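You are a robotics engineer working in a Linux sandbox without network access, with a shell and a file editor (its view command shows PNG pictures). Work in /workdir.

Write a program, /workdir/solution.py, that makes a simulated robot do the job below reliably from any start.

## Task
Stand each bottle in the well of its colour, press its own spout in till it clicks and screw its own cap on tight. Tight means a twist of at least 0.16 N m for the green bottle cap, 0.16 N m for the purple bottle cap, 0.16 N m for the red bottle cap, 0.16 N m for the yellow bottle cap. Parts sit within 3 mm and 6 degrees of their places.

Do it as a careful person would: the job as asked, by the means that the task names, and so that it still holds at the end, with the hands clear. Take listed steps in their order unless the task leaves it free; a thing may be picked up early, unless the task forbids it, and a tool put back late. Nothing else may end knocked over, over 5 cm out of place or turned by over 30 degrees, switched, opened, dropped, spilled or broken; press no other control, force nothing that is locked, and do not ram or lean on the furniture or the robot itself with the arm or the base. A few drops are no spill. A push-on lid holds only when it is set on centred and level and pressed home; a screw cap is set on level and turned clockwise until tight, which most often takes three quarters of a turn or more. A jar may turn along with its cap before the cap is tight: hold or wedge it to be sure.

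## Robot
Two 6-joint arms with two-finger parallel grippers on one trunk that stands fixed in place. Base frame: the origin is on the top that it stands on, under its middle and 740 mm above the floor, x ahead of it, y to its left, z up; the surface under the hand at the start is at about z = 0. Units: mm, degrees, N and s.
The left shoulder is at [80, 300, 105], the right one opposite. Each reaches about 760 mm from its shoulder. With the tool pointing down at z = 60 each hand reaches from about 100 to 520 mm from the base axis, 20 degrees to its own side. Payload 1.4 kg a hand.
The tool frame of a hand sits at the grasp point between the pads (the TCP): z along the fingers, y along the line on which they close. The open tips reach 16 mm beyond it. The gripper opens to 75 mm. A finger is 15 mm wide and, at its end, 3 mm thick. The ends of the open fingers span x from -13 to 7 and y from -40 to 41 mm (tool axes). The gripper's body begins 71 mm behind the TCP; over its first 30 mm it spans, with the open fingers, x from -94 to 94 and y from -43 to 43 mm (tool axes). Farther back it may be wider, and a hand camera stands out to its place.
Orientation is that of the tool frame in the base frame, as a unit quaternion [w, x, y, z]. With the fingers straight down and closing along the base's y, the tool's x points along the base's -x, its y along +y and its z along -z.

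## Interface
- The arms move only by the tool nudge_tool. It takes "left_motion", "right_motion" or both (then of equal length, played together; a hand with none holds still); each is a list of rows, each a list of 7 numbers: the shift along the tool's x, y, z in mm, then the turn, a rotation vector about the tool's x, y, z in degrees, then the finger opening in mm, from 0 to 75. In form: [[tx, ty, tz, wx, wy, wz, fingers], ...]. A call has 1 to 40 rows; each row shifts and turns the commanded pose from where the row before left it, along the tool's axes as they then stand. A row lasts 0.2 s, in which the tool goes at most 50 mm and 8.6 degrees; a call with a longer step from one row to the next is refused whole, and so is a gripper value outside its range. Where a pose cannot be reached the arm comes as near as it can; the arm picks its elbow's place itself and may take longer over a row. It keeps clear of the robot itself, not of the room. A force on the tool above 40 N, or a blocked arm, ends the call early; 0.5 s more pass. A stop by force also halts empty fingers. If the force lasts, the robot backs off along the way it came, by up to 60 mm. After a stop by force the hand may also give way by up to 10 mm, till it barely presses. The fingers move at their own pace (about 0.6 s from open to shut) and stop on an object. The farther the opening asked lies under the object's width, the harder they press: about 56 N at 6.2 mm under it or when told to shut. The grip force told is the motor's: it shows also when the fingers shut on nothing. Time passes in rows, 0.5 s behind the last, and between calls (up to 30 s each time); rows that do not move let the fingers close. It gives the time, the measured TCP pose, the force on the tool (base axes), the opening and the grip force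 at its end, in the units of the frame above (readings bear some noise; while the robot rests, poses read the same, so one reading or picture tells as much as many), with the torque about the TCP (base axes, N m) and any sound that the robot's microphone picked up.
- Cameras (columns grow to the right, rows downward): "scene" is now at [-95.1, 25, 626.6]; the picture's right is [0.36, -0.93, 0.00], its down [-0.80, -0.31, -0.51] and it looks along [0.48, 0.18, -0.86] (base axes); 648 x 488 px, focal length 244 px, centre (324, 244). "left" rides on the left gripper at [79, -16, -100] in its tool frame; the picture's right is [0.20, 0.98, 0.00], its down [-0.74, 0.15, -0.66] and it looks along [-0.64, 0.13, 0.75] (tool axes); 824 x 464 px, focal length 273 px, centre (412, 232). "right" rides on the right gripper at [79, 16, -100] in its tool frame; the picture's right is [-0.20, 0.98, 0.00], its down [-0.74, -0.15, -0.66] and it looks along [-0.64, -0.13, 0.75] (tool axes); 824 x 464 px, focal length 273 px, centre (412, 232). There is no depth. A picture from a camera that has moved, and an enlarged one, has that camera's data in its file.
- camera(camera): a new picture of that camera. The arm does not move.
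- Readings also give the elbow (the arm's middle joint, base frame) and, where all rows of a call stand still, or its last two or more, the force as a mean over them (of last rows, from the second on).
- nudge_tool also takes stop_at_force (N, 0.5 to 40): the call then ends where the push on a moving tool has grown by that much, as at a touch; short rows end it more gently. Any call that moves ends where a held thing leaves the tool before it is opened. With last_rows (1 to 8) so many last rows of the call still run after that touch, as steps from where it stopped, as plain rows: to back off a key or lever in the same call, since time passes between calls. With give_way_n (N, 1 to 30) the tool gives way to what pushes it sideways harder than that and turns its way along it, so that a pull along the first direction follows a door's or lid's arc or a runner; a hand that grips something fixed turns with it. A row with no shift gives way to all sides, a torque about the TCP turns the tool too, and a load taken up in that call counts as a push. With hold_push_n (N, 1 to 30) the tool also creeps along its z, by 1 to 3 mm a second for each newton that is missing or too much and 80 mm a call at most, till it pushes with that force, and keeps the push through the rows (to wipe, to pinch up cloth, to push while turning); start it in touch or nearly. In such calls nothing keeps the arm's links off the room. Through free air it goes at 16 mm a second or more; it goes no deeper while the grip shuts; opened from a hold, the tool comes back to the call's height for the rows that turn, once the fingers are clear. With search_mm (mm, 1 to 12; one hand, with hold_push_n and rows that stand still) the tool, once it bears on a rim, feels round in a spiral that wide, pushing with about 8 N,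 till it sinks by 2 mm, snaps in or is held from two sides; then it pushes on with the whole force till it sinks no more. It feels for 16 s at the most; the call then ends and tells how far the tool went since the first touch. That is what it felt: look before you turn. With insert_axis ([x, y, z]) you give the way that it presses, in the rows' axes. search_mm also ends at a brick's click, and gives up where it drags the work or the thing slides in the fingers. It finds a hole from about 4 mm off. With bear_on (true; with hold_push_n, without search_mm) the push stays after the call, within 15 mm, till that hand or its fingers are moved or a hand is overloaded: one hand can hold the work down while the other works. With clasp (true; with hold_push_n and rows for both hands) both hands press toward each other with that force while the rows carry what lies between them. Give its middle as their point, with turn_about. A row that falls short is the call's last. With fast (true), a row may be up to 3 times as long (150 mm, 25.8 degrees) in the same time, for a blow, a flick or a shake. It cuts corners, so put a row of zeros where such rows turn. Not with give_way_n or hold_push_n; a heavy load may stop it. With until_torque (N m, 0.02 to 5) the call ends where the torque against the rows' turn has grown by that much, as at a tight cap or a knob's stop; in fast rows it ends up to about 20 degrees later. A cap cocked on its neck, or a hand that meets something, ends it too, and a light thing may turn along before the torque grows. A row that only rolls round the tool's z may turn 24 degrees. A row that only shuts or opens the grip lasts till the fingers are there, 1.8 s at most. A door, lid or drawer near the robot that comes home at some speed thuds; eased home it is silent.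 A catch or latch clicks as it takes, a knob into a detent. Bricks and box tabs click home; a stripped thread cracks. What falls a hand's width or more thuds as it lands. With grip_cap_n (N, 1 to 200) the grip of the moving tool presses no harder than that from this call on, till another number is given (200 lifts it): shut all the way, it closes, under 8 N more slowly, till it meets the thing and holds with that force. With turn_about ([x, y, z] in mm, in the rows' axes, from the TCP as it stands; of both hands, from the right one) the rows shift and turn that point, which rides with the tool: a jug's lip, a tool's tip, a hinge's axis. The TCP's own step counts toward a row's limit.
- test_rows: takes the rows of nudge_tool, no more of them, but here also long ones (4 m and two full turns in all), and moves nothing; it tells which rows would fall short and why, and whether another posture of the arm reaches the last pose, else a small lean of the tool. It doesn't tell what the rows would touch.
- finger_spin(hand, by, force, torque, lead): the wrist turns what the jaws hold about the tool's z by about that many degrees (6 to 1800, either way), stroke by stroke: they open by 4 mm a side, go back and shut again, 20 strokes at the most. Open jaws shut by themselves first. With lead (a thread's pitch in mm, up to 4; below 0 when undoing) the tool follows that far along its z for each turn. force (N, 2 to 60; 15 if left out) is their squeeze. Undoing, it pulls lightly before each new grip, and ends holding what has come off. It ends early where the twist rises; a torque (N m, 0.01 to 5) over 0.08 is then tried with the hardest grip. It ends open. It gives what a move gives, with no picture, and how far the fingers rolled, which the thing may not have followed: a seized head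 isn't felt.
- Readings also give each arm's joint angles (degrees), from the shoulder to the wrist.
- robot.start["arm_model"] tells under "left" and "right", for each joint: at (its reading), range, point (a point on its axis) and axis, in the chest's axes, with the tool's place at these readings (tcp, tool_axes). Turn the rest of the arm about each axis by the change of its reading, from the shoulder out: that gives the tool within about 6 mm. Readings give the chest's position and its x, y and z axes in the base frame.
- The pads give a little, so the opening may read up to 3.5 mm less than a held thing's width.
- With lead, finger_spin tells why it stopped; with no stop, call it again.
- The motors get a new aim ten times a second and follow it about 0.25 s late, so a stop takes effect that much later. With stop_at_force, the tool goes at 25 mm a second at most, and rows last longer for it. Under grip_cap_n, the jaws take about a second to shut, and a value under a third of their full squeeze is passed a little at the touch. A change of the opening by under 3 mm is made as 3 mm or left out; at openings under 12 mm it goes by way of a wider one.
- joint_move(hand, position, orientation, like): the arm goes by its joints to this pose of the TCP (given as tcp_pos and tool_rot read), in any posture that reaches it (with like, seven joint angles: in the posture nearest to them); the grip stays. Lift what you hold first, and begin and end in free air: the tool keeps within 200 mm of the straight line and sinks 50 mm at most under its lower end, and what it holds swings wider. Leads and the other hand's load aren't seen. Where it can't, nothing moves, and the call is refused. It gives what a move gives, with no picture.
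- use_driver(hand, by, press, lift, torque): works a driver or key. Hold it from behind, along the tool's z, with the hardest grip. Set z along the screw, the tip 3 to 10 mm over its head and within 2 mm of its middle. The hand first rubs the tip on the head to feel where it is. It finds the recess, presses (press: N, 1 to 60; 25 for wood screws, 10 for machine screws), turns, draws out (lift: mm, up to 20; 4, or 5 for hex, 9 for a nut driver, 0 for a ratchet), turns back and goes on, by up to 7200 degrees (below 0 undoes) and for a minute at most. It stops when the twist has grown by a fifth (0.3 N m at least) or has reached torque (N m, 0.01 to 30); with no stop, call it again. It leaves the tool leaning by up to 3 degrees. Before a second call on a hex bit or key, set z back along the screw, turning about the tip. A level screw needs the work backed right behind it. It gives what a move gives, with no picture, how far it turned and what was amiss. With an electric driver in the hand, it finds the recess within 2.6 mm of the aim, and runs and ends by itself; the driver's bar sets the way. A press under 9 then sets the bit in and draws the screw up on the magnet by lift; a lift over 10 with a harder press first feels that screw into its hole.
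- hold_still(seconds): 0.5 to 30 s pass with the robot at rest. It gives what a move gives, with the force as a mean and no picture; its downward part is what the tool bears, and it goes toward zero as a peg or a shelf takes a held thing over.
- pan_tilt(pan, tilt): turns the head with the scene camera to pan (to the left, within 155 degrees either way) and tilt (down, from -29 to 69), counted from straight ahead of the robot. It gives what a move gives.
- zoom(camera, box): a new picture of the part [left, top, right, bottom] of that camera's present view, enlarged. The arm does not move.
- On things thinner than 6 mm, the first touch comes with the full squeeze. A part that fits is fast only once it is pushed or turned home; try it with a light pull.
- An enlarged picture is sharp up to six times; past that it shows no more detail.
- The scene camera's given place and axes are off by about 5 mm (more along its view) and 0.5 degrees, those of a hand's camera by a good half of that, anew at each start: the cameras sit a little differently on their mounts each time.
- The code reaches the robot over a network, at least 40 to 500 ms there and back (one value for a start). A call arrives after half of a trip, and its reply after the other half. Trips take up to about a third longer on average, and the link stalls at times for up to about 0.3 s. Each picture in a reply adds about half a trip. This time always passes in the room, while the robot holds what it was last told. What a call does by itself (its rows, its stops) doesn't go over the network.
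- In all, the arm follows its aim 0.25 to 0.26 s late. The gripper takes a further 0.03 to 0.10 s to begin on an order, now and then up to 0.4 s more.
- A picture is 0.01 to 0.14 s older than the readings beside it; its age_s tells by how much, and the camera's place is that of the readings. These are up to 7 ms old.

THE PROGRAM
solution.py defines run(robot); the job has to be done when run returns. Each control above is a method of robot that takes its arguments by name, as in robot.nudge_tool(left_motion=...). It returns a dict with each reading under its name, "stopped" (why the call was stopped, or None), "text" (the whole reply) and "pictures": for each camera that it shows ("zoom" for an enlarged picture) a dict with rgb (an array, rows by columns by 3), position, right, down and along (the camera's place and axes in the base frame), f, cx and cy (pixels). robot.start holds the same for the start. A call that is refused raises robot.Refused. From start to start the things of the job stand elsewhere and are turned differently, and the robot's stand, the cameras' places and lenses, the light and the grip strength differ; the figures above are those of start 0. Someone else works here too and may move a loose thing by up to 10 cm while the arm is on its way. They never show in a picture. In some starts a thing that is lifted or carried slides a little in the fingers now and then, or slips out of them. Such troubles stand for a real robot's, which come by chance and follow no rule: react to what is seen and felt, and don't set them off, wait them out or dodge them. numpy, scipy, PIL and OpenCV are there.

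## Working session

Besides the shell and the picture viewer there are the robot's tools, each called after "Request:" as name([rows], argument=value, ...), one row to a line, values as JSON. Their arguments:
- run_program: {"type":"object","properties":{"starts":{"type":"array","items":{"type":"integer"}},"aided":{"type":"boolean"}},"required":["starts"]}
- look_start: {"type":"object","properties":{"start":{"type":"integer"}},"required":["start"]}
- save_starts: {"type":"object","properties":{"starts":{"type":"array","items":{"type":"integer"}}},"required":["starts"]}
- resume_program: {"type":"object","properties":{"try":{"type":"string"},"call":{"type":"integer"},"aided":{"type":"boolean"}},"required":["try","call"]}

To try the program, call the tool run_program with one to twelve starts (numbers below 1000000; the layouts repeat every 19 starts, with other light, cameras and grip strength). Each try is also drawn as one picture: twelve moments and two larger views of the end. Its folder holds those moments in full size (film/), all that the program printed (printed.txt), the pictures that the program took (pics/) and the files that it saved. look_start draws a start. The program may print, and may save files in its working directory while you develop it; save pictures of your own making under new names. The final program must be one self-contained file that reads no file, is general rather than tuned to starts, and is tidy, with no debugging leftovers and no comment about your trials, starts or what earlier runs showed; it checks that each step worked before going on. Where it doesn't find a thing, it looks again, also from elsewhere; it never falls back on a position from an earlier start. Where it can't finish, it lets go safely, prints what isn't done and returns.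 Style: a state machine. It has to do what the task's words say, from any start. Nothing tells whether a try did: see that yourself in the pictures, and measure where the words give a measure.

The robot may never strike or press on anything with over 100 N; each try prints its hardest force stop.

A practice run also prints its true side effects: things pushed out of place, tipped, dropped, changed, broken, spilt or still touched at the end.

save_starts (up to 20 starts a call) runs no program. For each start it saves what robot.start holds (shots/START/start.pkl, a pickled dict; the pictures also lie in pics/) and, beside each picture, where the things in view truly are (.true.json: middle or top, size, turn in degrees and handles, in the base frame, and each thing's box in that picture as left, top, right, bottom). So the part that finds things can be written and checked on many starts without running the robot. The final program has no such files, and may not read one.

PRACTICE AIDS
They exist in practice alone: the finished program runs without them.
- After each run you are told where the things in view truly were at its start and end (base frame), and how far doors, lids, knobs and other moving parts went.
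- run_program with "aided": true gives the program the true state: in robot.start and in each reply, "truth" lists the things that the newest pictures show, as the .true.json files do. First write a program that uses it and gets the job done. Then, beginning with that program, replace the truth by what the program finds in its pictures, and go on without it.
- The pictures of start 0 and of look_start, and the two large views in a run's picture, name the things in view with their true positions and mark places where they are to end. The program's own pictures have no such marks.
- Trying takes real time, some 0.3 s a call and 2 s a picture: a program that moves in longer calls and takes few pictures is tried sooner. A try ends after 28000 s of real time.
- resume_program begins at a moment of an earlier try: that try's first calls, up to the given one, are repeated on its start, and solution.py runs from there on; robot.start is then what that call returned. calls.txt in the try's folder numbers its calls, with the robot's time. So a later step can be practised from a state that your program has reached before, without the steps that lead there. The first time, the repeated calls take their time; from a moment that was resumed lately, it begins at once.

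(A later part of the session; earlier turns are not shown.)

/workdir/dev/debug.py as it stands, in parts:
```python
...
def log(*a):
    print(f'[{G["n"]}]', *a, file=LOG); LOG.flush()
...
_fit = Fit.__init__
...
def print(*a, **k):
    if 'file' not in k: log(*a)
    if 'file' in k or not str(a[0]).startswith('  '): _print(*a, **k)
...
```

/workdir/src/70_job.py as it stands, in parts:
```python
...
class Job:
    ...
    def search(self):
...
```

```bash
cd /workdir && cat src/40_world.py
```

```text
# ---------------------------------------------------------------- what is where

def flipped(part, pose):
    """The same outline with the two ends changed over."""
    return pose @ shift(z=part.shape.height) @ turn(X, 180)


class World:
    def __init__(self):
        self.rack, self.board, self.leaflet = Thing('rack'), Thing('board'), Thing('leaflet')
        self.parts = {(kind, colour): Thing(kind, colour)
                      for kind in ('bottle', 'cap', 'spout') for colour in COLOURS}
        self.wells = {}

    def things(self):
        return [thing for thing in (self.rack, self.board, self.leaflet, *self.parts.values())
                if thing.pose is not None]

    def missing(self):
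        return [thing for thing in (self.rack, self.leaflet, *self.parts.values()) if thing.pose is None]

    def loose(self):
        return [part for part in self.things() if part.colour and not part.placed]

    def obstacles(self):
        """The things to keep off with their poses, the missing ones where they were last."""
        return {thing: thing.pose for thing in self.things()} | {thing: thing.last_pose for thing in self.missing()}

    def of_kind(self, kind):
        return [self.parts[kind, colour] for colour in COLOURS]

    def due(self):
        """The parts whose turn it is: the bottles, then their spouts, then their caps."""
        colours = list(COLOURS)
        for kind in ('bottle', 'spout', 'cap'):
            parts = [self.parts[kind, colour] for colour in colours]
            if any(part.pending and (part.pose is not None or part.searches < 3) for part in parts):
                return [part for part in parts if part.pending]
            colours = [part.colour for part in parts if part.done]
        return []

    def seat(self, part):
        """The pose in which a part comes to rest at its place, before it is pressed or screwed."""
        bottle = self.parts['bottle', part.colour]
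        base = bottle.pose if bottle.placed and part is not bottle else self.rack.pose @ self.wells[part.colour]
        return base @ shift(z=RESTS_AT[part.kind])

    def place(self, part, spin):
        """Notes that a part has gone to its place."""
        part.pose, part.placed = self.seat(part) @ spin, True
        if part.kind == 'bottle':
            sunk = RACK_TOP - WELL_FLOOR + 1
            self.wells[part.colour] = self.wells[part.colour] @ spin
            part.faces = [([prism(18, 18, 2.4, sunk, 69.5)], part.bits)]
            part.blinds = [*part.blinds, prism(18.3, 18.3, 2.4, 0, sunk + 0.5)]
        if part.kind == 'spout':
            part.faces = [(part.shape.pieces[1:], part.bits)]

    def in_the_way(self, part):
        """The loose parts that lie in this one's place."""
        seat = apply(self.seat(part), part.shape.middle)
        return [other for other in self.loose() if other is not part and norm((other.middle - seat)[:2]) < 35]

    def floor(self, point):
        """The height of what a thing at this point would rest on."""
        x, y, _ = np.abs(apply(inv(self.rack.pose), point))
        if x < 145 and y < 34:
            return WELL_FLOOR if y < 19 and np.abs(x - np.array(WELL_X)).min() < 19 else RACK_TOP
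        if self.board.pose is not None and (np.abs(apply(inv(self.board.pose), point))[:2] < (100, 25)).all():
            return self.board.shape.height
        return 0.0

    def find_fixtures(self, view):
        """Finds the rack with the colours of its wells, the leaflet and the spout board."""
        labels = view.labels.copy()
        for thing, bits, least in ((self.rack, WOOD | PAINT, 0.8), (self.leaflet, WOOD | PAINT, 0.7),
                                   (self.board, WOOD, 0.7)):
            patches = blobs(view, labels, bits, 1000) if thing.pose is None else ()
            found = [pose for pixels in patches
                     for pose in likely_poses(view, labels, thing, np.eye(4), pixels, 4000, least)]
            if found:
                thing.pose = max(found, key=lambda pose: probe_shares(view, labels, thing, pose)[0])
                if thing is not self.leaflet:
                    thing.pose = Fit(view, [(thing, thing.pose, LEVEL)], reaches=(8, 5, 3, 2, 1)).poses[0]
                if thing is self.rack:
                    self.read_tags(view)
            if thing.pose is not None:
                view.wipe(labels, thing.faces, thing.pose, 3)

    def read_tags(self, view):
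        points = apply(self.rack.pose @ shift(WELL_X), grid(np.arange(-20, 21, 4), [26, 30], [RACK_TOP]))
        seen = sample(view.labels, view.project(points)[0], cv2.INTER_NEAREST)
        order = max(permutations(COLOURS), key=lambda order: sum(
            (row == COLOURS[colour]).sum() for row, colour in zip(seen, order)))
        self.wells = {colour: shift(x, 0, WELL_FLOOR) for colour, x in zip(order, WELL_X)}
        self.rack.faces[1:] = [([TAG + [x, 0, 0]], COLOURS[colour]) for colour, x in zip(order, WELL_X)]

    def search(self, view, labels, part, pixels):
        """The best way in which the part could lie or stand to make this patch, with a mark.

        The coarser the picture, the more the usual way to rest and the last known one are favoured.
        """
        coarse = np.clip(view.project(view.cast(pixels[:1], 15)[0])[1] / view.f - 0.5, 0, 0.5)
        guesses = [] if part.pose is None else [(part.pose, 0.3 * coarse + 0.02)]
        for height in (0.0, WELL_FLOOR, self.board.shape.height, RACK_TOP):
            if any(self.floor(point) == height for point in view.cast(RNG.choice(pixels, 12), height + 16)):
                for rest, bonus in zip(part.shape.rests, (0.3 * coarse * (height == 0), 0, -0.08, -0.08)):
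                    poses = likely_poses(view, labels, part, shift(z=height) @ rest, pixels, 1500, 0.3)
                    guesses += [(pose, bonus) for pose in poses if self.floor(apply(pose, part.shape.middle)) == height]
        best = 0.0, None
        for pose, bonus in guesses:
            fit = Fit(view, [(part, pose, ON_TABLE)], reaches=(3, 2, 1, 1))
            met, bare = probe_shares(view, labels, part, fit.poses[0])
            explained = covered(view, part, fit.poses[0], pixels)
            mark = fit.agreement[0] + (met + explained) / 2 - bare + bonus
            if met > 0.4 and bare < 0.25 and explained > 0.55 and fit.agreement[0] > 0.25 and mark > best[0]:
                best = mark, fit.poses[0]
        return best

    def unhidden(self, view, part):
        """The picture's labels, taken out where nearer parts of other colours may hide this one."""
        labels = view.labels.copy()
        for other in self.things():
            if other.colour not in (None, part.colour) and view.distance(other) < view.distance(part):
                view.wipe(labels, [([*other.shape.pieces, *other.shape.blinds], 255)], other.pose, 1.5)
        return labels

    def find_on_bottle(self, view, part):
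        """Sees whether a spout or cap that was given up sits on its bottle after all."""
        self.place(part, np.eye(4))
        fit = Fit(view, [(part, part.pose, ON_BOTTLE)], reaches=(3, 2, 1))
        if fit.agreement[0] < 0.45 or probe_shares(view, view.labels, part, fit.poses[0])[0] < 0.55:
            part.forget()

    def could_be_at(self, part, point):
        on_table = (np.abs(apply(inv(self.rack.pose), point)[:2]) < TABLE).all()
        return on_table and (part.pose is None or norm(point - part.middle) < 160)

    def seek(self, view, labels, part):
        """The best mark and pose for a part among the patches that nothing else explains."""
        unexplained = labels.copy()
        if self.leaflet.pose is not None:
            view.wipe(unexplained, self.leaflet.faces, self.leaflet.pose, 3)
        found = [self.search(view, labels, part, pixels)
                 for pixels in blobs(view, unexplained, part.bits, part.shape.radius * part.shape.height / 4)
                 if self.could_be_at(part, view.cast(pixels, part.shape.height / 2).mean(0))]
        mark, pose = max(found, key=lambda hit: hit[0], default=(0, None))
        return (mark, pose) if mark > 0.9 and self.could_be_at(part, apply(pose, part.shape.middle)) else (0, None)

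    def share_out(self, view, labels, rivals):
        """Gives the patches of one colour to these parts, the best match first. Returns those that get none."""
        while rivals:
            hits = {part: self.seek(view, labels, part) for part in rivals}
            winner = max(rivals, key=lambda part: hits[part][0])
            if hits[winner][1] is None:
                break
            self.record(view, winner, hits[winner][1])
            view.wipe(labels, winner.faces, winner.pose, 2)
            rivals = [part for part in rivals if part is not winner]
            for part in rivals:
                if part.pose is not None and norm((part.middle - winner.middle)[:2]) < 20:
                    part.forget()
        return rivals

    def update(self, view, doubted=None, within=np.inf):
        """Finds the loose parts again: first where they were, else round about.

        Parts beyond the given distance are left alone. A doubted part is searched for afresh if all of it is
        in the picture, and given up if its place is bare. A missing part casts doubt on the others of its colour.
        """
        labels = view.labels.copy()
        view.wipe(labels, self.rack.faces, self.rack.pose, 2)
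        short = {thing.colour for thing in self.missing()}
        doubts = [doubted] + [part for part in self.loose()
                              if part.colour in short and view.distance(part) < min(within, 0.8 * part.seen_from)]
        lost = []
        for part in self.parts.values():
            if part.pose is None and part.tries and part.kind != 'bottle' and self.parts['bottle', part.colour].placed:
                self.find_on_bottle(view, part)
            if part.pose is None or part in doubts and view.frames(part):
                lost.append(part)
            elif part.placed or view.distance(part) > within or self.confirm(view, part):
                view.wipe(labels, part.faces, part.pose, 2)
            else:
                lost.append(part)
        for colour in COLOURS:
            for part in self.share_out(view, labels, [part for part in lost if part.colour == colour]):
                if part in doubts and part.pose is not None and not self.confirm(view, part):
                    part.forget()

    def sight(self, view, doubt, within=0.0, rack_spread=FIXED):
        """Fits the camera together with all that is in plain sight, and keeps the poses within a distance."""
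        guesses = []
        for thing in self.things():
            if thing is self.rack:
                guesses.append((thing, thing.pose, rack_spread))
            elif thing.placed and thing.kind == 'bottle':
                guesses.append((thing, self.seat(thing), SEATED))
            elif thing.held is None and not thing.placed and thing is not self.leaflet:
                if probe_shares(view, view.labels, thing, thing.pose)[0] > 0.2:
                    guesses.append((thing, thing.pose, ON_TABLE if view.frames(thing) else CUT_OFF))
        fit = Fit(view, guesses, doubt, (3, 2, 1))
        guesses = [guess for guess, agreement in zip(guesses, fit.agreement)
                   if agreement > (0.2 if guess[0].placed or guess[0] is self.rack else 0.45)]
        fit = Fit(view, guesses, doubt, (3, 2, 1, 0.6), fit.step)
        for (thing, _, _), pose in zip(guesses, fit.poses):
            if view.distance(thing) < within:
                for part in self.parts.values():
                    if thing.placed and part.placed and part.colour == thing.colour and part is not thing:
                        part.pose = pose @ inv(thing.pose) @ part.pose
                thing.pose = pose
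        return fit

    def confirm(self, view, part):
        """Whether the picture shows the part where it was, or hides that place."""
        there = probe_shares(view, view.labels, part, part.pose)[1] < 0.25
        if not there or view.distance(part) < 1.5 * part.seen_from:
            fit = Fit(view, [(part, part.pose, ON_TABLE)], reaches=(5, 3, 2, 1))
            if fit.agreement[0] > 0.6 and probe_shares(view, view.labels, part, fit.poses[0])[0] > 0.85:
                self.record(view, part, fit.poses[0])
                return True
        return there or probe_shares(view, self.unhidden(view, part), part, part.pose)[1] < 0.25

    def record(self, view, part, pose):
        """Notes a part's pose; which end of a cap is open rests on all the pictures of it."""
        if part.kind == 'cap':
            agrees = 0
            if part.pose is not None and norm(part.middle - apply(pose, part.shape.middle)) < 20:
                agrees = np.round(part.pose[:3, 2] @ pose[:3, 2])
            evidence = rib_contrast(view, part, pose) + agrees * min(part.evidence, 0.6)
            pose, part.evidence = (pose if evidence >= 0 else flipped(part, pose)), abs(evidence)
        part.pose = pose
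        part.seen_from = view.distance(part)
```

```bash
cd /workdir && ls runs/080_start230/d00[1-4]*; python - <<'E'
import glob,cv2,numpy as np
F=sorted(glob.glob('runs/080_start230/d00[12]*_fit.jpg'));F=[f for f in F if 14<int(f[-12:-8])<30]
ims=[]
for f in F:
    im=cv2.imread(f);s=min(620/im.shape[1],420/im.shape[0]);im=cv2.resize(im,None,fx=s,fy=s,interpolation=cv2.INTER_AREA);c=np.zeros((420,620,3),np.uint8);c[:im.shape[0],:im.shape[1]]=im;cv2.putText(c,f[-12:-8],(5,30),0,1,(0,0,255),2);ims.append(c)
while len(ims)%3: ims.append(0*ims[0])
cv2.imwrite('v/m.png',np.vstack([np.hstack(ims[i:i+3]) for i in range(0,len(ims),3)]))
E
```

```text
runs/080_start230/d0011_fit.jpg
runs/080_start230/d0012_fit.jpg
runs/080_start230/d0016_fit.jpg
runs/080_start230/d0018_fit.jpg
runs/080_start230/d0020_fit.jpg
runs/080_start230/d0022_fit.jpg
runs/080_start230/d0024_fit.jpg
runs/080_start230/d0026_fit.jpg
runs/080_start230/d0028_fit.jpg
runs/080_start230/d0031_fit.jpg
runs/080_start230/d0034_fit.jpg
runs/080_start230/d0036_fit.jpg
runs/080_start230/d0038_fit.jpg
runs/080_start230/d0040_fit.jpg
runs/080_start230/d0042_fit.jpg
runs/080_start230/d0044_fit.jpg
runs/080_start230/d0046_fit.jpg
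runs/080_start230/d0048_fit.jpg
```

View /workdir/v/m.png

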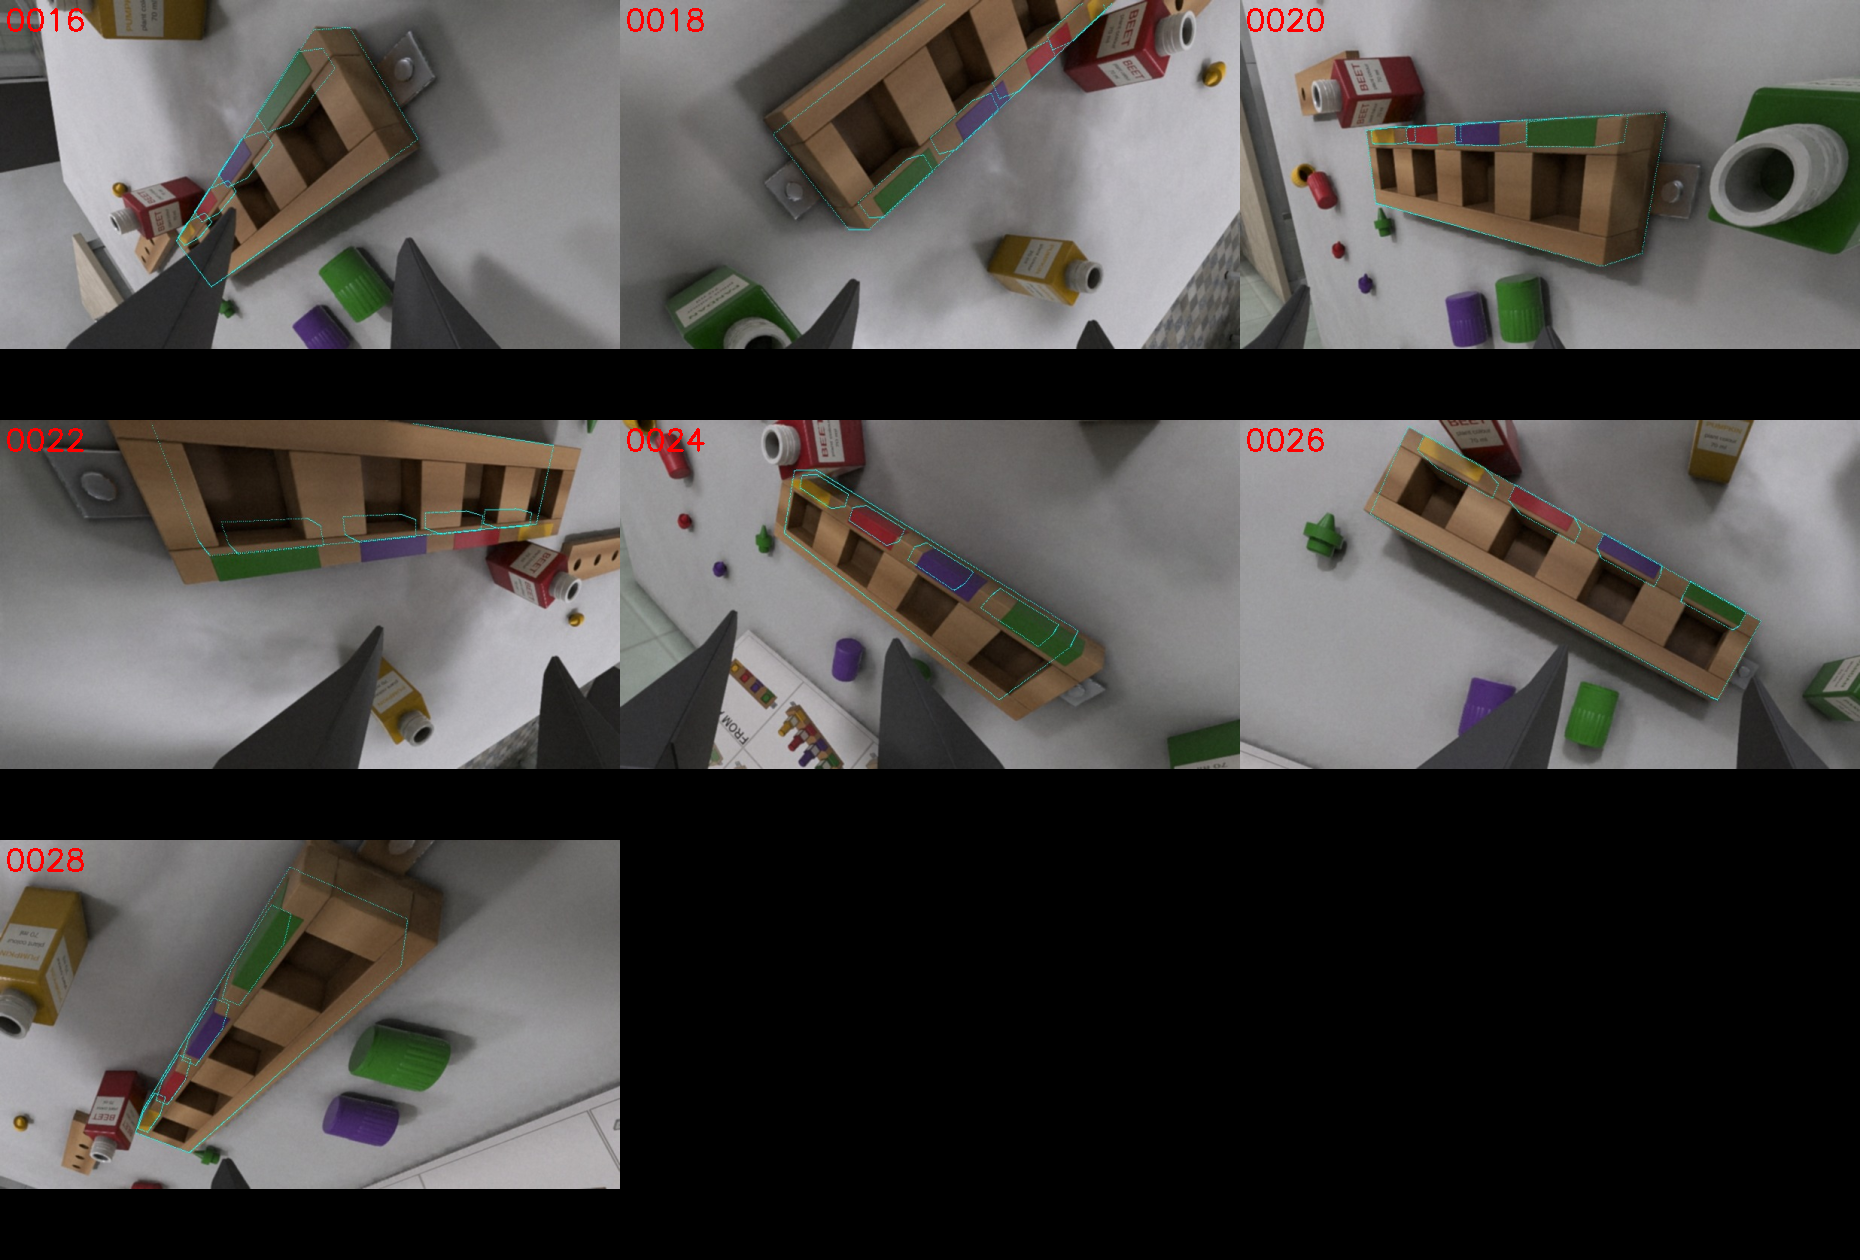

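```bash
cd /workdir && cat src/30_vision.py
```

```text
# ---------------------------------------------------------------- vision

EDGE_NOISE = 0.2                # of an outline, per stretch of EDGE_STRETCH
EDGE_STRETCH = 8.0
EDGE_CONTRAST = 8.0             # the least step in colour across an edge
FIXED = np.full(6, 1e-3)        # spreads of a pose: three shifts, three turns
ON_TABLE = np.array([20, 20, 0.1, 0.1, 0.1, 20])
CUT_OFF = np.array([20, 20, 0.1, 0.1, 0.1, 0.5])                # seen in part, its turn doesn't show well
SEATED = np.array([0.7, 0.7, 0.2, 0.3, 0.3, 1.5])
ON_BOTTLE = np.array([1, 1, 5, 1, 1, 1e-3])
LEVEL = np.array([20, 20, 1e-3, 1e-3, 1e-3, 20])


def white_of(rgb):
    """The colour cast of a picture, from its bright grey parts."""
    pixels = rgb[::3, ::3].reshape(-1, 3).astype(np.float32) + 1
    high, low = pixels.max(1), pixels.min(1)
    grey = (high > 0.75 * np.percentile(high, 90)) & (high - low < 0.25 * high) & (high < 250)
    if grey.sum() < 100:
        return np.ones(3)
    return np.median(pixels[grey] / pixels[grey].mean(1, keepdims=True), 0)


def camera_pose(picture):
    axes = np.column_stack([picture['right'], picture['down'], picture['along']])
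    return make_pose(Rotation.from_matrix(axes), picture['position'])


def stitch(tiles):
    """Joins enlarged parts of one view into one picture."""
    cx, cy = (max(tile[key] for tile in tiles) for key in ('cx', 'cy'))
    corners = [(round(cy - tile['cy']), round(cx - tile['cx'])) for tile in tiles]
    height, width = tiles[0]['rgb'].shape[:2]
    rgb = np.zeros((*(np.max(corners, 0) + (height, width)), 3), np.uint8)
    for (top, left), tile in zip(corners, tiles):
        rgb[top:top + height, left:left + width] = tile['rgb']
    return dict(tiles[0], rgb=rgb, cx=cx, cy=cy)


def sample(image, pixels, how=cv2.INTER_LINEAR):
    pixels = pixels.astype(np.float32)
    return cv2.remap(image, pixels[..., 0], pixels[..., 1], how, borderMode=cv2.BORDER_REPLICATE)


class View:
    """A picture with its camera's pose and a colour label for each pixel."""

    def __init__(self, picture, white, pose):
        self.pose, self.f = pose, picture['f']
        self.centre = np.array([picture['cx'], picture['cy']]) - 0.5
        self.size = np.array(picture['rgb'].shape[1::-1])
        self.rgb = cv2.GaussianBlur(picture['rgb'] / np.float32(white), (0, 0), 0.7)
        hue, saturation, value = cv2.split(cv2.cvtColor(self.rgb, cv2.COLOR_RGB2HSV))
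        self.labels = np.where(value < 0.45 * np.percentile(value[::4, ::4], 80), DARK, PLAIN).astype(np.uint8)
        for bits, low, high, least in ((WOOD, 18, 40, 0.27), (1, 85, 135, 0.27), (2, 250, 330, 0.18),
                                       (4, 335, 370, 0.22), (8, 35.5, 55, 0.45)):
            self.labels[((hue - low) % 360 < high - low) & (saturation > least)
                        & (saturation * value > 12)] = bits

    def project(self, points):
        """Pixels and depths of points."""
        local = apply(inv(self.pose), points)
        depth = np.maximum(local[..., 2], 1e-3)
        return self.centre + self.f * local[..., :2] / depth[..., None], depth

    def in_front(self, piece):
        """The vertices of that part of a convex piece which is in front of the lens."""
        depth = apply(inv(self.pose), piece)[:, Z] - 10
        front, behind = np.flatnonzero(depth > 0), np.flatnonzero(depth <= 0)
        shares = depth[front, None] / (depth[front, None] - depth[behind])
        cuts = piece[front, None] + shares[..., None] * (piece[behind] - piece[front, None])
        return np.vstack([piece[front], cuts.reshape(-1, 3)])

    def shows(self, pixels, border=0):
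        return ((pixels >= border) & (pixels < self.size - 1 - border)).all(-1)

    def distance(self, thing):
        return norm(thing.middle - self.pose[:3, 3])

    def frames(self, thing):
        """Whether all of the thing is within the picture."""
        return self.shows(self.project(apply(thing.pose, np.vstack(thing.shape.pieces)))[0]).all()

    def cast(self, pixels, height):
        """Where the rays through pixels come down to a height."""
        rays = np.insert((pixels - self.centre) / self.f, 2, 1, 1) @ self.pose[:3, :3].T
        length = (height - self.pose[2, 3]) / np.minimum(rays[:, 2], -1e-3)
        return self.pose[:3, 3] + length[:, None] * rays

    def wipe(self, labels, faces, pose, margin):
        """Takes the labels of some faces out, where these are in the picture."""
        for pieces, bits in faces:
            for piece in pieces:
                pixels, depth = self.project(self.in_front(apply(pose, piece)))
                if len(pixels):
                    hull = cv2.convexHull(np.round(pixels).astype(np.int32))
                    mask = np.zeros_like(labels)
                    cv2.fillConvexPoly(mask, hull, bits)
                    cv2.polylines(mask, [hull], True, bits, 1 + min(99, int(2 * margin * self.f / depth.mean())))
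                    labels &= ~mask


def probe_counts(view, labels, thing, poses):
    """For each pose, how many probes fall on their labels, on bare background, and in sight at all."""
    table = thing.shape.probes
    wanted = np.where(table[:, 6] > 0, table[:, 6], thing.bits).astype(np.uint8)
    pixels, _ = view.project(apply(poses, table[:, :3]))
    eye = apply(inv(poses), view.pose[:3, 3])
    facing = (eye @ table[:, 3:6].T - (table[:, :3] * table[:, 3:6]).sum(1)) / norm(eye)[:, None]
    weights = np.where(table[:, 3:6].any(1), np.maximum(facing - 0.1, 0), 1)
    seen = sample(labels, pixels, cv2.INTER_NEAREST) * view.shows(pixels)
    met = seen & wanted > 0
    return (weights * met).sum(-1), (weights * (~met & (seen == PLAIN))).sum(-1), weights.sum(-1) + 1e-6


def probe_shares(view, labels, thing, pose):
    (met,), (bare,), (total,) = probe_counts(view, labels, thing, pose[None])
    return met / total, bare / total


def likely_poses(view, labels, thing, rest, pixels, tries, least):
    """Slides and turns the thing, resting as given, to the few places that suit this patch best."""
    table = thing.shape.probes
    anchors = table[table[:, 6] < PLAIN, :3]
    yaw = RNG.uniform(0, 360, tries)
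    anchor = apply(turn(Z, yaw) @ rest, RNG.choice(anchors, (tries, 1)))[:, 0]
    places = np.column_stack([(view.cast(RNG.choice(pixels, tries), anchor[:, 2]) - anchor)[:, :2], yaw])

    def poses(places):
        return shift(places[:, 0], places[:, 1]) @ turn(Z, places[:, 2]) @ rest

    def score(places):
        met, bare, total = probe_counts(view, labels, thing, poses(places))
        return (met - bare / 2) / (np.percentile(total, 90) + 1e-6)

    size = np.ptp(anchors, axis=0).max()
    scores = score(places)
    sector = (yaw // 45).astype(int)
    places = places[[np.where(sector == i, scores, -9).argmax() for i in range(8)]]
    for scale in (1, 0.7, 0.5, 0.35, 0.25):
        steps = RNG.normal(size=(len(places), 60, 3)) * [size**0.5, size**0.5, 110 / size**0.5] * scale * 0.7
        steps[:, 0] = 0
        tried = places[:, None] + steps
        scores = score(tried.reshape(-1, 3)).reshape(len(places), -1)
        places = tried[np.arange(len(places)), scores.argmax(1)]
    scores = scores.max(1)
    return [poses(places)[i] for i in np.argsort(-scores)[:4] if scores[i] > max(least, scores.max() - 0.15)]


def likely_step(view, things, covariance):
    """The step of the camera, within its doubt, that brings the things' probes onto their labels."""
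    root, best = np.linalg.cholesky(covariance), np.zeros(6)
    for scale in (1.3, 0.6, 0.4, 0.25, 0.15):
        tried = best + scale * RNG.normal(size=(800, 6))
        moves = inv(nudged(np.eye(4), tried @ root.T, view.pose[:3, 3]))
        costs = 0.15 * norm(tried)**2
        for thing in things:
            met, bare, _ = probe_counts(view, view.labels, thing, moves @ thing.pose)
            costs += (bare - met) * (0.3 if thing.colour else 1)
        best = tried[np.argsort(costs)[:6]].mean(0)
    return root @ best


def blobs(view, labels, bits, least_area):
    """The pixels of each patch of these labels that is large enough, in mm^2 on the table."""
    _, index, stats, middles = cv2.connectedComponentsWithStats((labels & bits > 0).astype(np.uint8))
    spots = view.cast(np.nan_to_num(middles), 15)
    area = stats[:, 4] * (view.project(spots)[1] / view.f)**2
    for i in 1 + np.flatnonzero(((area > least_area) & (stats[:, 4] > 20) & (norm(spots) < 1200))[1:]):
        left, top, width, height = stats[i, :4]
        yield np.argwhere(index[top:top + height, left:left + width] == i)[:, ::-1] + [left, top]


def covered(view, thing, pose, pixels):
    """The share of these pixels that the thing would cover."""
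    mask = np.full_like(view.labels, thing.bits)
    view.wipe(mask, thing.faces, pose, 1)
    return (mask[pixels[:, 1], pixels[:, 0]] == 0).mean()


def outline(view, pieces, blinds=()):
    """Points on the outline of convex pieces, with the outward direction in the picture."""
    hulls = []
    for piece in [*pieces, *blinds]:
        piece = view.in_front(piece)
        if len(piece):
            pixels = view.project(piece)[0]
            order = cv2.convexHull(pixels.astype(np.float32), returnPoints=False).ravel()
            sides = np.roll(pixels[order], -1, 0) - pixels[order]
            hulls.append((piece[order], pixels[order], sides[:, ::-1] * [1, -1] / (norm(sides)[:, None] + 1e-9)))
    points, normals = [np.zeros((0, 3))], [np.zeros((0, 2))]
    for corners, _, outward in hulls[:max(0, len(hulls) - len(blinds))]:
        sides = np.roll(corners, -1, 0) - corners
        ends = np.cumsum(norm(sides))
        along = np.arange(0.5, ends[-1], 1.0)
        i = np.searchsorted(ends, along)
        on = corners[i] + sides[i] * (1 - (ends[i] - along) / norm(sides)[i])[:, None]
        pixels = view.project(on)[0]
        free = view.shows(pixels, 4)
        for other, other_pixels, other_outward in hulls:
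            if other is not corners:
                free &= ((pixels + outward[i]) @ other_outward.T - (other_pixels * other_outward).sum(1)).max(1) > 0.5
        points.append(on[free])
        normals.append(outward[i][free])
    return np.vstack(points), np.vstack(normals)


def find_edges(view, bits, pixels, normals, reach):
    """How far out along each normal the labels end, in pixels; NaN where no clear edge is near."""
    rows = np.arange(len(pixels))
    steps = np.arange(-np.ceil(reach) - 2, np.ceil(reach) + 3)
    labels = sample(view.labels, pixels[:, None] + steps[:, None] * normals[:, None], cv2.INTER_NEAREST)
    inside = labels & bits > 0
    ends = inside[:, :-3] & inside[:, 1:-2] & ~inside[:, 2:-1] & ~inside[:, 3:] & (labels[:, 3:] > 0)
    nearest = np.where(ends, np.abs(steps[1:-2] + 0.5), np.inf).argmin(1)
    coarse = steps[nearest + 1] + 0.5
    fine = np.arange(-3.5, 3.6, 0.5)
    line = pixels[:, None] + (coarse[:, None] + fine)[..., None] * normals[:, None]
    colours = sum(sample(view.rgb, line + aside * normals[:, None, ::-1] * [1, -1]) for aside in (-1, 0, 1))
    slope = norm(colours[:, 2:] - colours[:, :-2])
    peak = slope[:, 1:-1].argmax(1) + 1
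    before, top, after = (slope[rows, peak + i] for i in (-1, 0, 1))
    vertex = np.clip(0.5 * (before - after) / np.minimum(before - 2 * top + after, -1e-6), -1, 1)
    clear = ends[rows, nearest] & (norm(colours[:, 0] - colours[:, -1]) > 3 * EDGE_CONTRAST)
    return np.where(clear, coarse + fine[peak + 1] + 0.5 * vertex, np.nan)


def outline_misses(view, thing, pose, reach):
    """Outline points, the way outward at each, the gap to the edge, and whether nothing hides it."""
    found = [np.zeros((0, 8))]
    for pieces, bits in thing.faces:
        points, normals = outline(view, [apply(pose, piece) for piece in pieces],
                                  [apply(pose, piece) for piece in thing.blinds])
        if len(points):
            pixels, depth = view.project(points)
            gaps = find_edges(view, bits, pixels, normals, 1 + reach * view.f / np.median(depth))
            lean = -(normals * (pixels - view.centre)).sum(1) / view.f
            ways = np.column_stack([normals, lean]) @ view.pose[:3, :3].T
            within = sample(view.labels, (pixels - 2 * normals)[None], cv2.INTER_NEAREST)[0]
            found.append(np.column_stack([points, ways, gaps * depth / view.f, within & (bits | PLAIN) > 0]))
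    found = np.vstack(found)
    return found[:, :3], found[:, 3:6], found[:, 6], found[:, 7]


class Fit:
    """Moves a camera and things, each within its spread, till outlines lie on the picture's edges.

    `poses` and `agreement` (the share of the outline that was met) follow the order of
    `guesses`, which are (thing, pose, spread); `step` and `covariance` are the camera's.
    """

    def __init__(self, view, guesses, camera_covariance=np.diag(FIXED**2), reaches=(5, 3, 2, 1, 1),
                 first=np.zeros(6)):
        start = view.pose
        self.poses = [pose for _, pose, _ in guesses]
        pivots = [start[:3, 3]] + [apply(pose, thing.shape.middle) for thing, pose, _ in guesses]
        prior = np.diag(np.concatenate([np.zeros(6)] + [spread**-2.0 for _, _, spread in guesses]))
        prior[:6, :6] = inv(camera_covariance)
        steps = np.append(first, np.zeros(len(prior) - 6))
        view.pose = nudged(start, first, pivots[0])
        for reach in reaches:
            rows, gaps, self.agreement = [np.zeros((0, len(prior)))], [[]], []
            for i, (thing, _, _) in enumerate(guesses, 1):
                points, ways, gap, in_sight = outline_misses(view, thing, self.poses[i - 1], reach)
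                row = np.zeros((len(gap), len(prior)))
                for k, sign in ((0, -1), (i, 1)):
                    lever = points - pivots[k] - steps[6 * k:6 * k + 3]
                    row[:, 6 * k:6 * k + 6] = sign * np.hstack([ways, np.radians(np.cross(lever, ways))])
                slack = 0.5 + 0.5 * view.project(pivots[i])[1] / view.f
                met = np.nansum(np.exp(-0.5 * (gap / slack)**2))
                self.agreement.append(met / max((0.5 + 0.5 * in_sight).sum(), 50))
                rows.append(row[np.isfinite(gap)])
                gaps.append(gap[np.isfinite(gap)])
            rows, gaps, change = np.vstack(rows), np.concatenate(gaps), np.zeros(len(prior))
            for tolerance in reach * np.array([1, 0.5, 0.3, 0.3]):
                weights = 1 / (1 + ((gaps - rows @ change) / tolerance)**2)**2
                weights /= EDGE_STRETCH * max(EDGE_NOISE, reach / 8)**2
                information = prior + rows.T @ (weights[:, None] * rows)
                change = np.linalg.solve(information, rows.T @ (weights * gaps) - prior @ steps)
            steps += change
            view.pose, *self.poses = (nudged(pose, step, pivot) for pose, step, pivot in zip(
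                [start] + [pose for _, pose, _ in guesses], steps.reshape(-1, 6), pivots))
        self.step, self.covariance = steps[:6], inv(information)[:6, :6]
        self.camera, view.pose = view.pose, start


def rib_contrast(view, cap, pose):
    """Above 0 if the cap's ribs are at the end that this pose takes for the open one."""
    eye = apply(inv(pose), view.pose[:3, 3])
    angle = np.arctan2(eye[1], eye[0]) + np.radians(np.arange(-51, 52, 1.5))
    roughness = []
    for heights in (np.arange(3, 19), np.arange(26, 42)):
        points = np.column_stack([np.tile(16 * np.cos(angle), 16), np.tile(16 * np.sin(angle), 16),
                                  np.repeat(heights, len(angle))])
        pixels = view.project(apply(pose, points))[0].reshape(16, -1, 2)
        own = (sample(view.labels, pixels, cv2.INTER_NEAREST) == cap.bits) & view.shows(pixels)
        lines = sample(view.rgb, pixels).sum(2).reshape(2, 8, -1).mean(1)
        own = own.reshape(2, 8, -1).all(1)
        bends = np.abs(lines[:, :-8] - 2 * lines[:, 4:-4] + lines[:, 8:])[own[:, :-8] & own[:, 4:-4] & own[:, 8:]]
        if len(bends) < 30:
            return 0.0
        roughness.append(np.percentile(bends, 60) + 1)
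    return np.log(roughness[0] / roughness[1])


def take_picture(robot, camera, pose, points=None, margin=0.0):
    """A camera's whole picture, or the part that shows the points with a margin, enlarged."""
    if points is None:
        return robot.camera(camera=camera)['pictures'][camera]
    whole = robot.start['pictures'][camera]
    size = np.array(whole['rgb'].shape[1::-1])
    local = apply(inv(pose), np.atleast_2d(points))
    depth = np.maximum(local[:, 2:], 30)
    low, high = (np.clip(size / 2 + whole['f'] * (local[:, :2] + way) / depth, 0, size) for way in (-margin, margin))
    low, high = low.min(0), high.max(0)
    half = size / 2 * np.clip(((high - low) / size).max(), 1 / 6, 1)
    middle = np.clip((low + high) / 2, half, size - half)
    box = [round(edge) for edge in (*(middle - half), *(middle + half))]
    return robot.zoom(camera=camera, box=box)['pictures']['zoom']
```

```bash
cd /workdir && cat > dev/t_calstat.py <<'E'
import glob,re,numpy as np
runs=sum((glob.glob(f'runs/{p}_*/log.txt') for p in('045','046','049','052','074','075','080')),[]);out=[]
for f in sorted(runs):
    cur=None
    for l in open(f):
        if '== ' in l:
            if cur: out.append((f[5:17],cur))
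            cur=[] if '== calibrate' in l else None
        elif cur is not None:
            m=re.search(r'\] fit .*rack:([\d.]+)$',l.strip())
            if m: cur.append(float(m[1]))
A=np.concatenate([c for _,c in out]);print(len(out),np.percentile(A,[0,1,2,5,10,25,50,75,100]))
print('first',np.percentile([c[0] for _,c in out],[0,1,2,5,10,25,50]))
for n,c in sorted(out,key=lambda o:np.mean(o[1]))[:14]: print(n,c)
print([ (n,c) for n,c in out if c[0]<0.5])
E
python dev/t_calstat.py; ls runs/080_start230/pics | head -60 | tr '\n' ' '; ls runs/045_start140/pics | wc -l; du -sh runs
```

```text
168 [0.31   0.4509 0.5218 0.57   0.6    0.65   0.71   0.81   0.96  ]
first [0.45   0.4969 0.53   0.5835 0.61   0.6675 0.75  ]
080_start230 [0.45, 0.36, 0.71, 0.36, 0.31, 0.39, 0.36]
075_start211 [0.59, 0.51, 0.57, 0.58, 0.31, 0.67, 0.63]
046_start154 [0.55, 0.57, 0.59, 0.59, 0.64, 0.68]
074_start225 [0.76, 0.72, 0.46, 0.66, 0.52, 0.59]
052_start191 [0.59, 0.65, 0.51, 0.68, 0.64, 0.72]
080_start229 [0.58, 0.73, 0.54, 0.55, 0.72, 0.67]
046_start153 [0.52, 0.78, 0.55, 0.59, 0.75, 0.67]
049_start164 [0.63, 0.66, 0.68, 0.66, 0.67, 0.58]
075_start215 [0.64, 0.8, 0.48, 0.65, 0.65, 0.69]
080_start227 [0.53, 0.7, 0.66, 0.7, 0.65, 0.68]
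049_start178 [0.69, 0.67, 0.66, 0.63, 0.66, 0.62]
075_start214 [0.65, 0.6, 0.66, 0.66, 0.68, 0.69]
046_start152 [0.7, 0.66, 0.69, 0.65, 0.67, 0.58]
052_start193 [0.54, 0.67, 0.75, 0.67, 0.72, 0.61]
[('080_start230', [0.45, 0.36, 0.71, 0.36, 0.31, 0.39, 0.36]), ('080_start239', [0.45, 0.67, 0.82, 0.78, 0.72, 0.72])]
000_left.json 000_left.png 000_right.json 000_right.png 000_scene.json 000_scene.png 004_zoom.json 004_zoom.png 005_zoom.json 005_zoom.png 006_zoom.json 006_zoom.png 007_zoom.json 007_zoom.png 008_zoom.json 008_zoom.png 009_zoom.json 009_zoom.png 010_zoom.json 010_zoom.png 011_zoom.json 011_zoom.png 012_zoom.json 012_zoom.png 013_zoom.json 013_zoom.png 018_zoom.json 018_zoom.png 019_zoom.json 019_zoom.png 022_zoom.json 022_zoom.png 025_zoom.json 025_zoom.png 028_zoom.json 028_zoom.png 031_zoom.json 031_zoom.png 033_zoom.json 033_zoom.png 036_zoom.json 036_zoom.png 040_zoom.json 040_zoom.png 043_zoom.json 043_zoom.png 044_zoom.json 044_zoom.png 047_zoom.json 047_zoom.png 050_zoom.json 050_zoom.png 053_zoom.json 053_zoom.png 055_zoom.json 055_zoom.png 058_zoom.json 058_zoom.png 060_zoom.json 060_zoom.png 338
14G	runs
```

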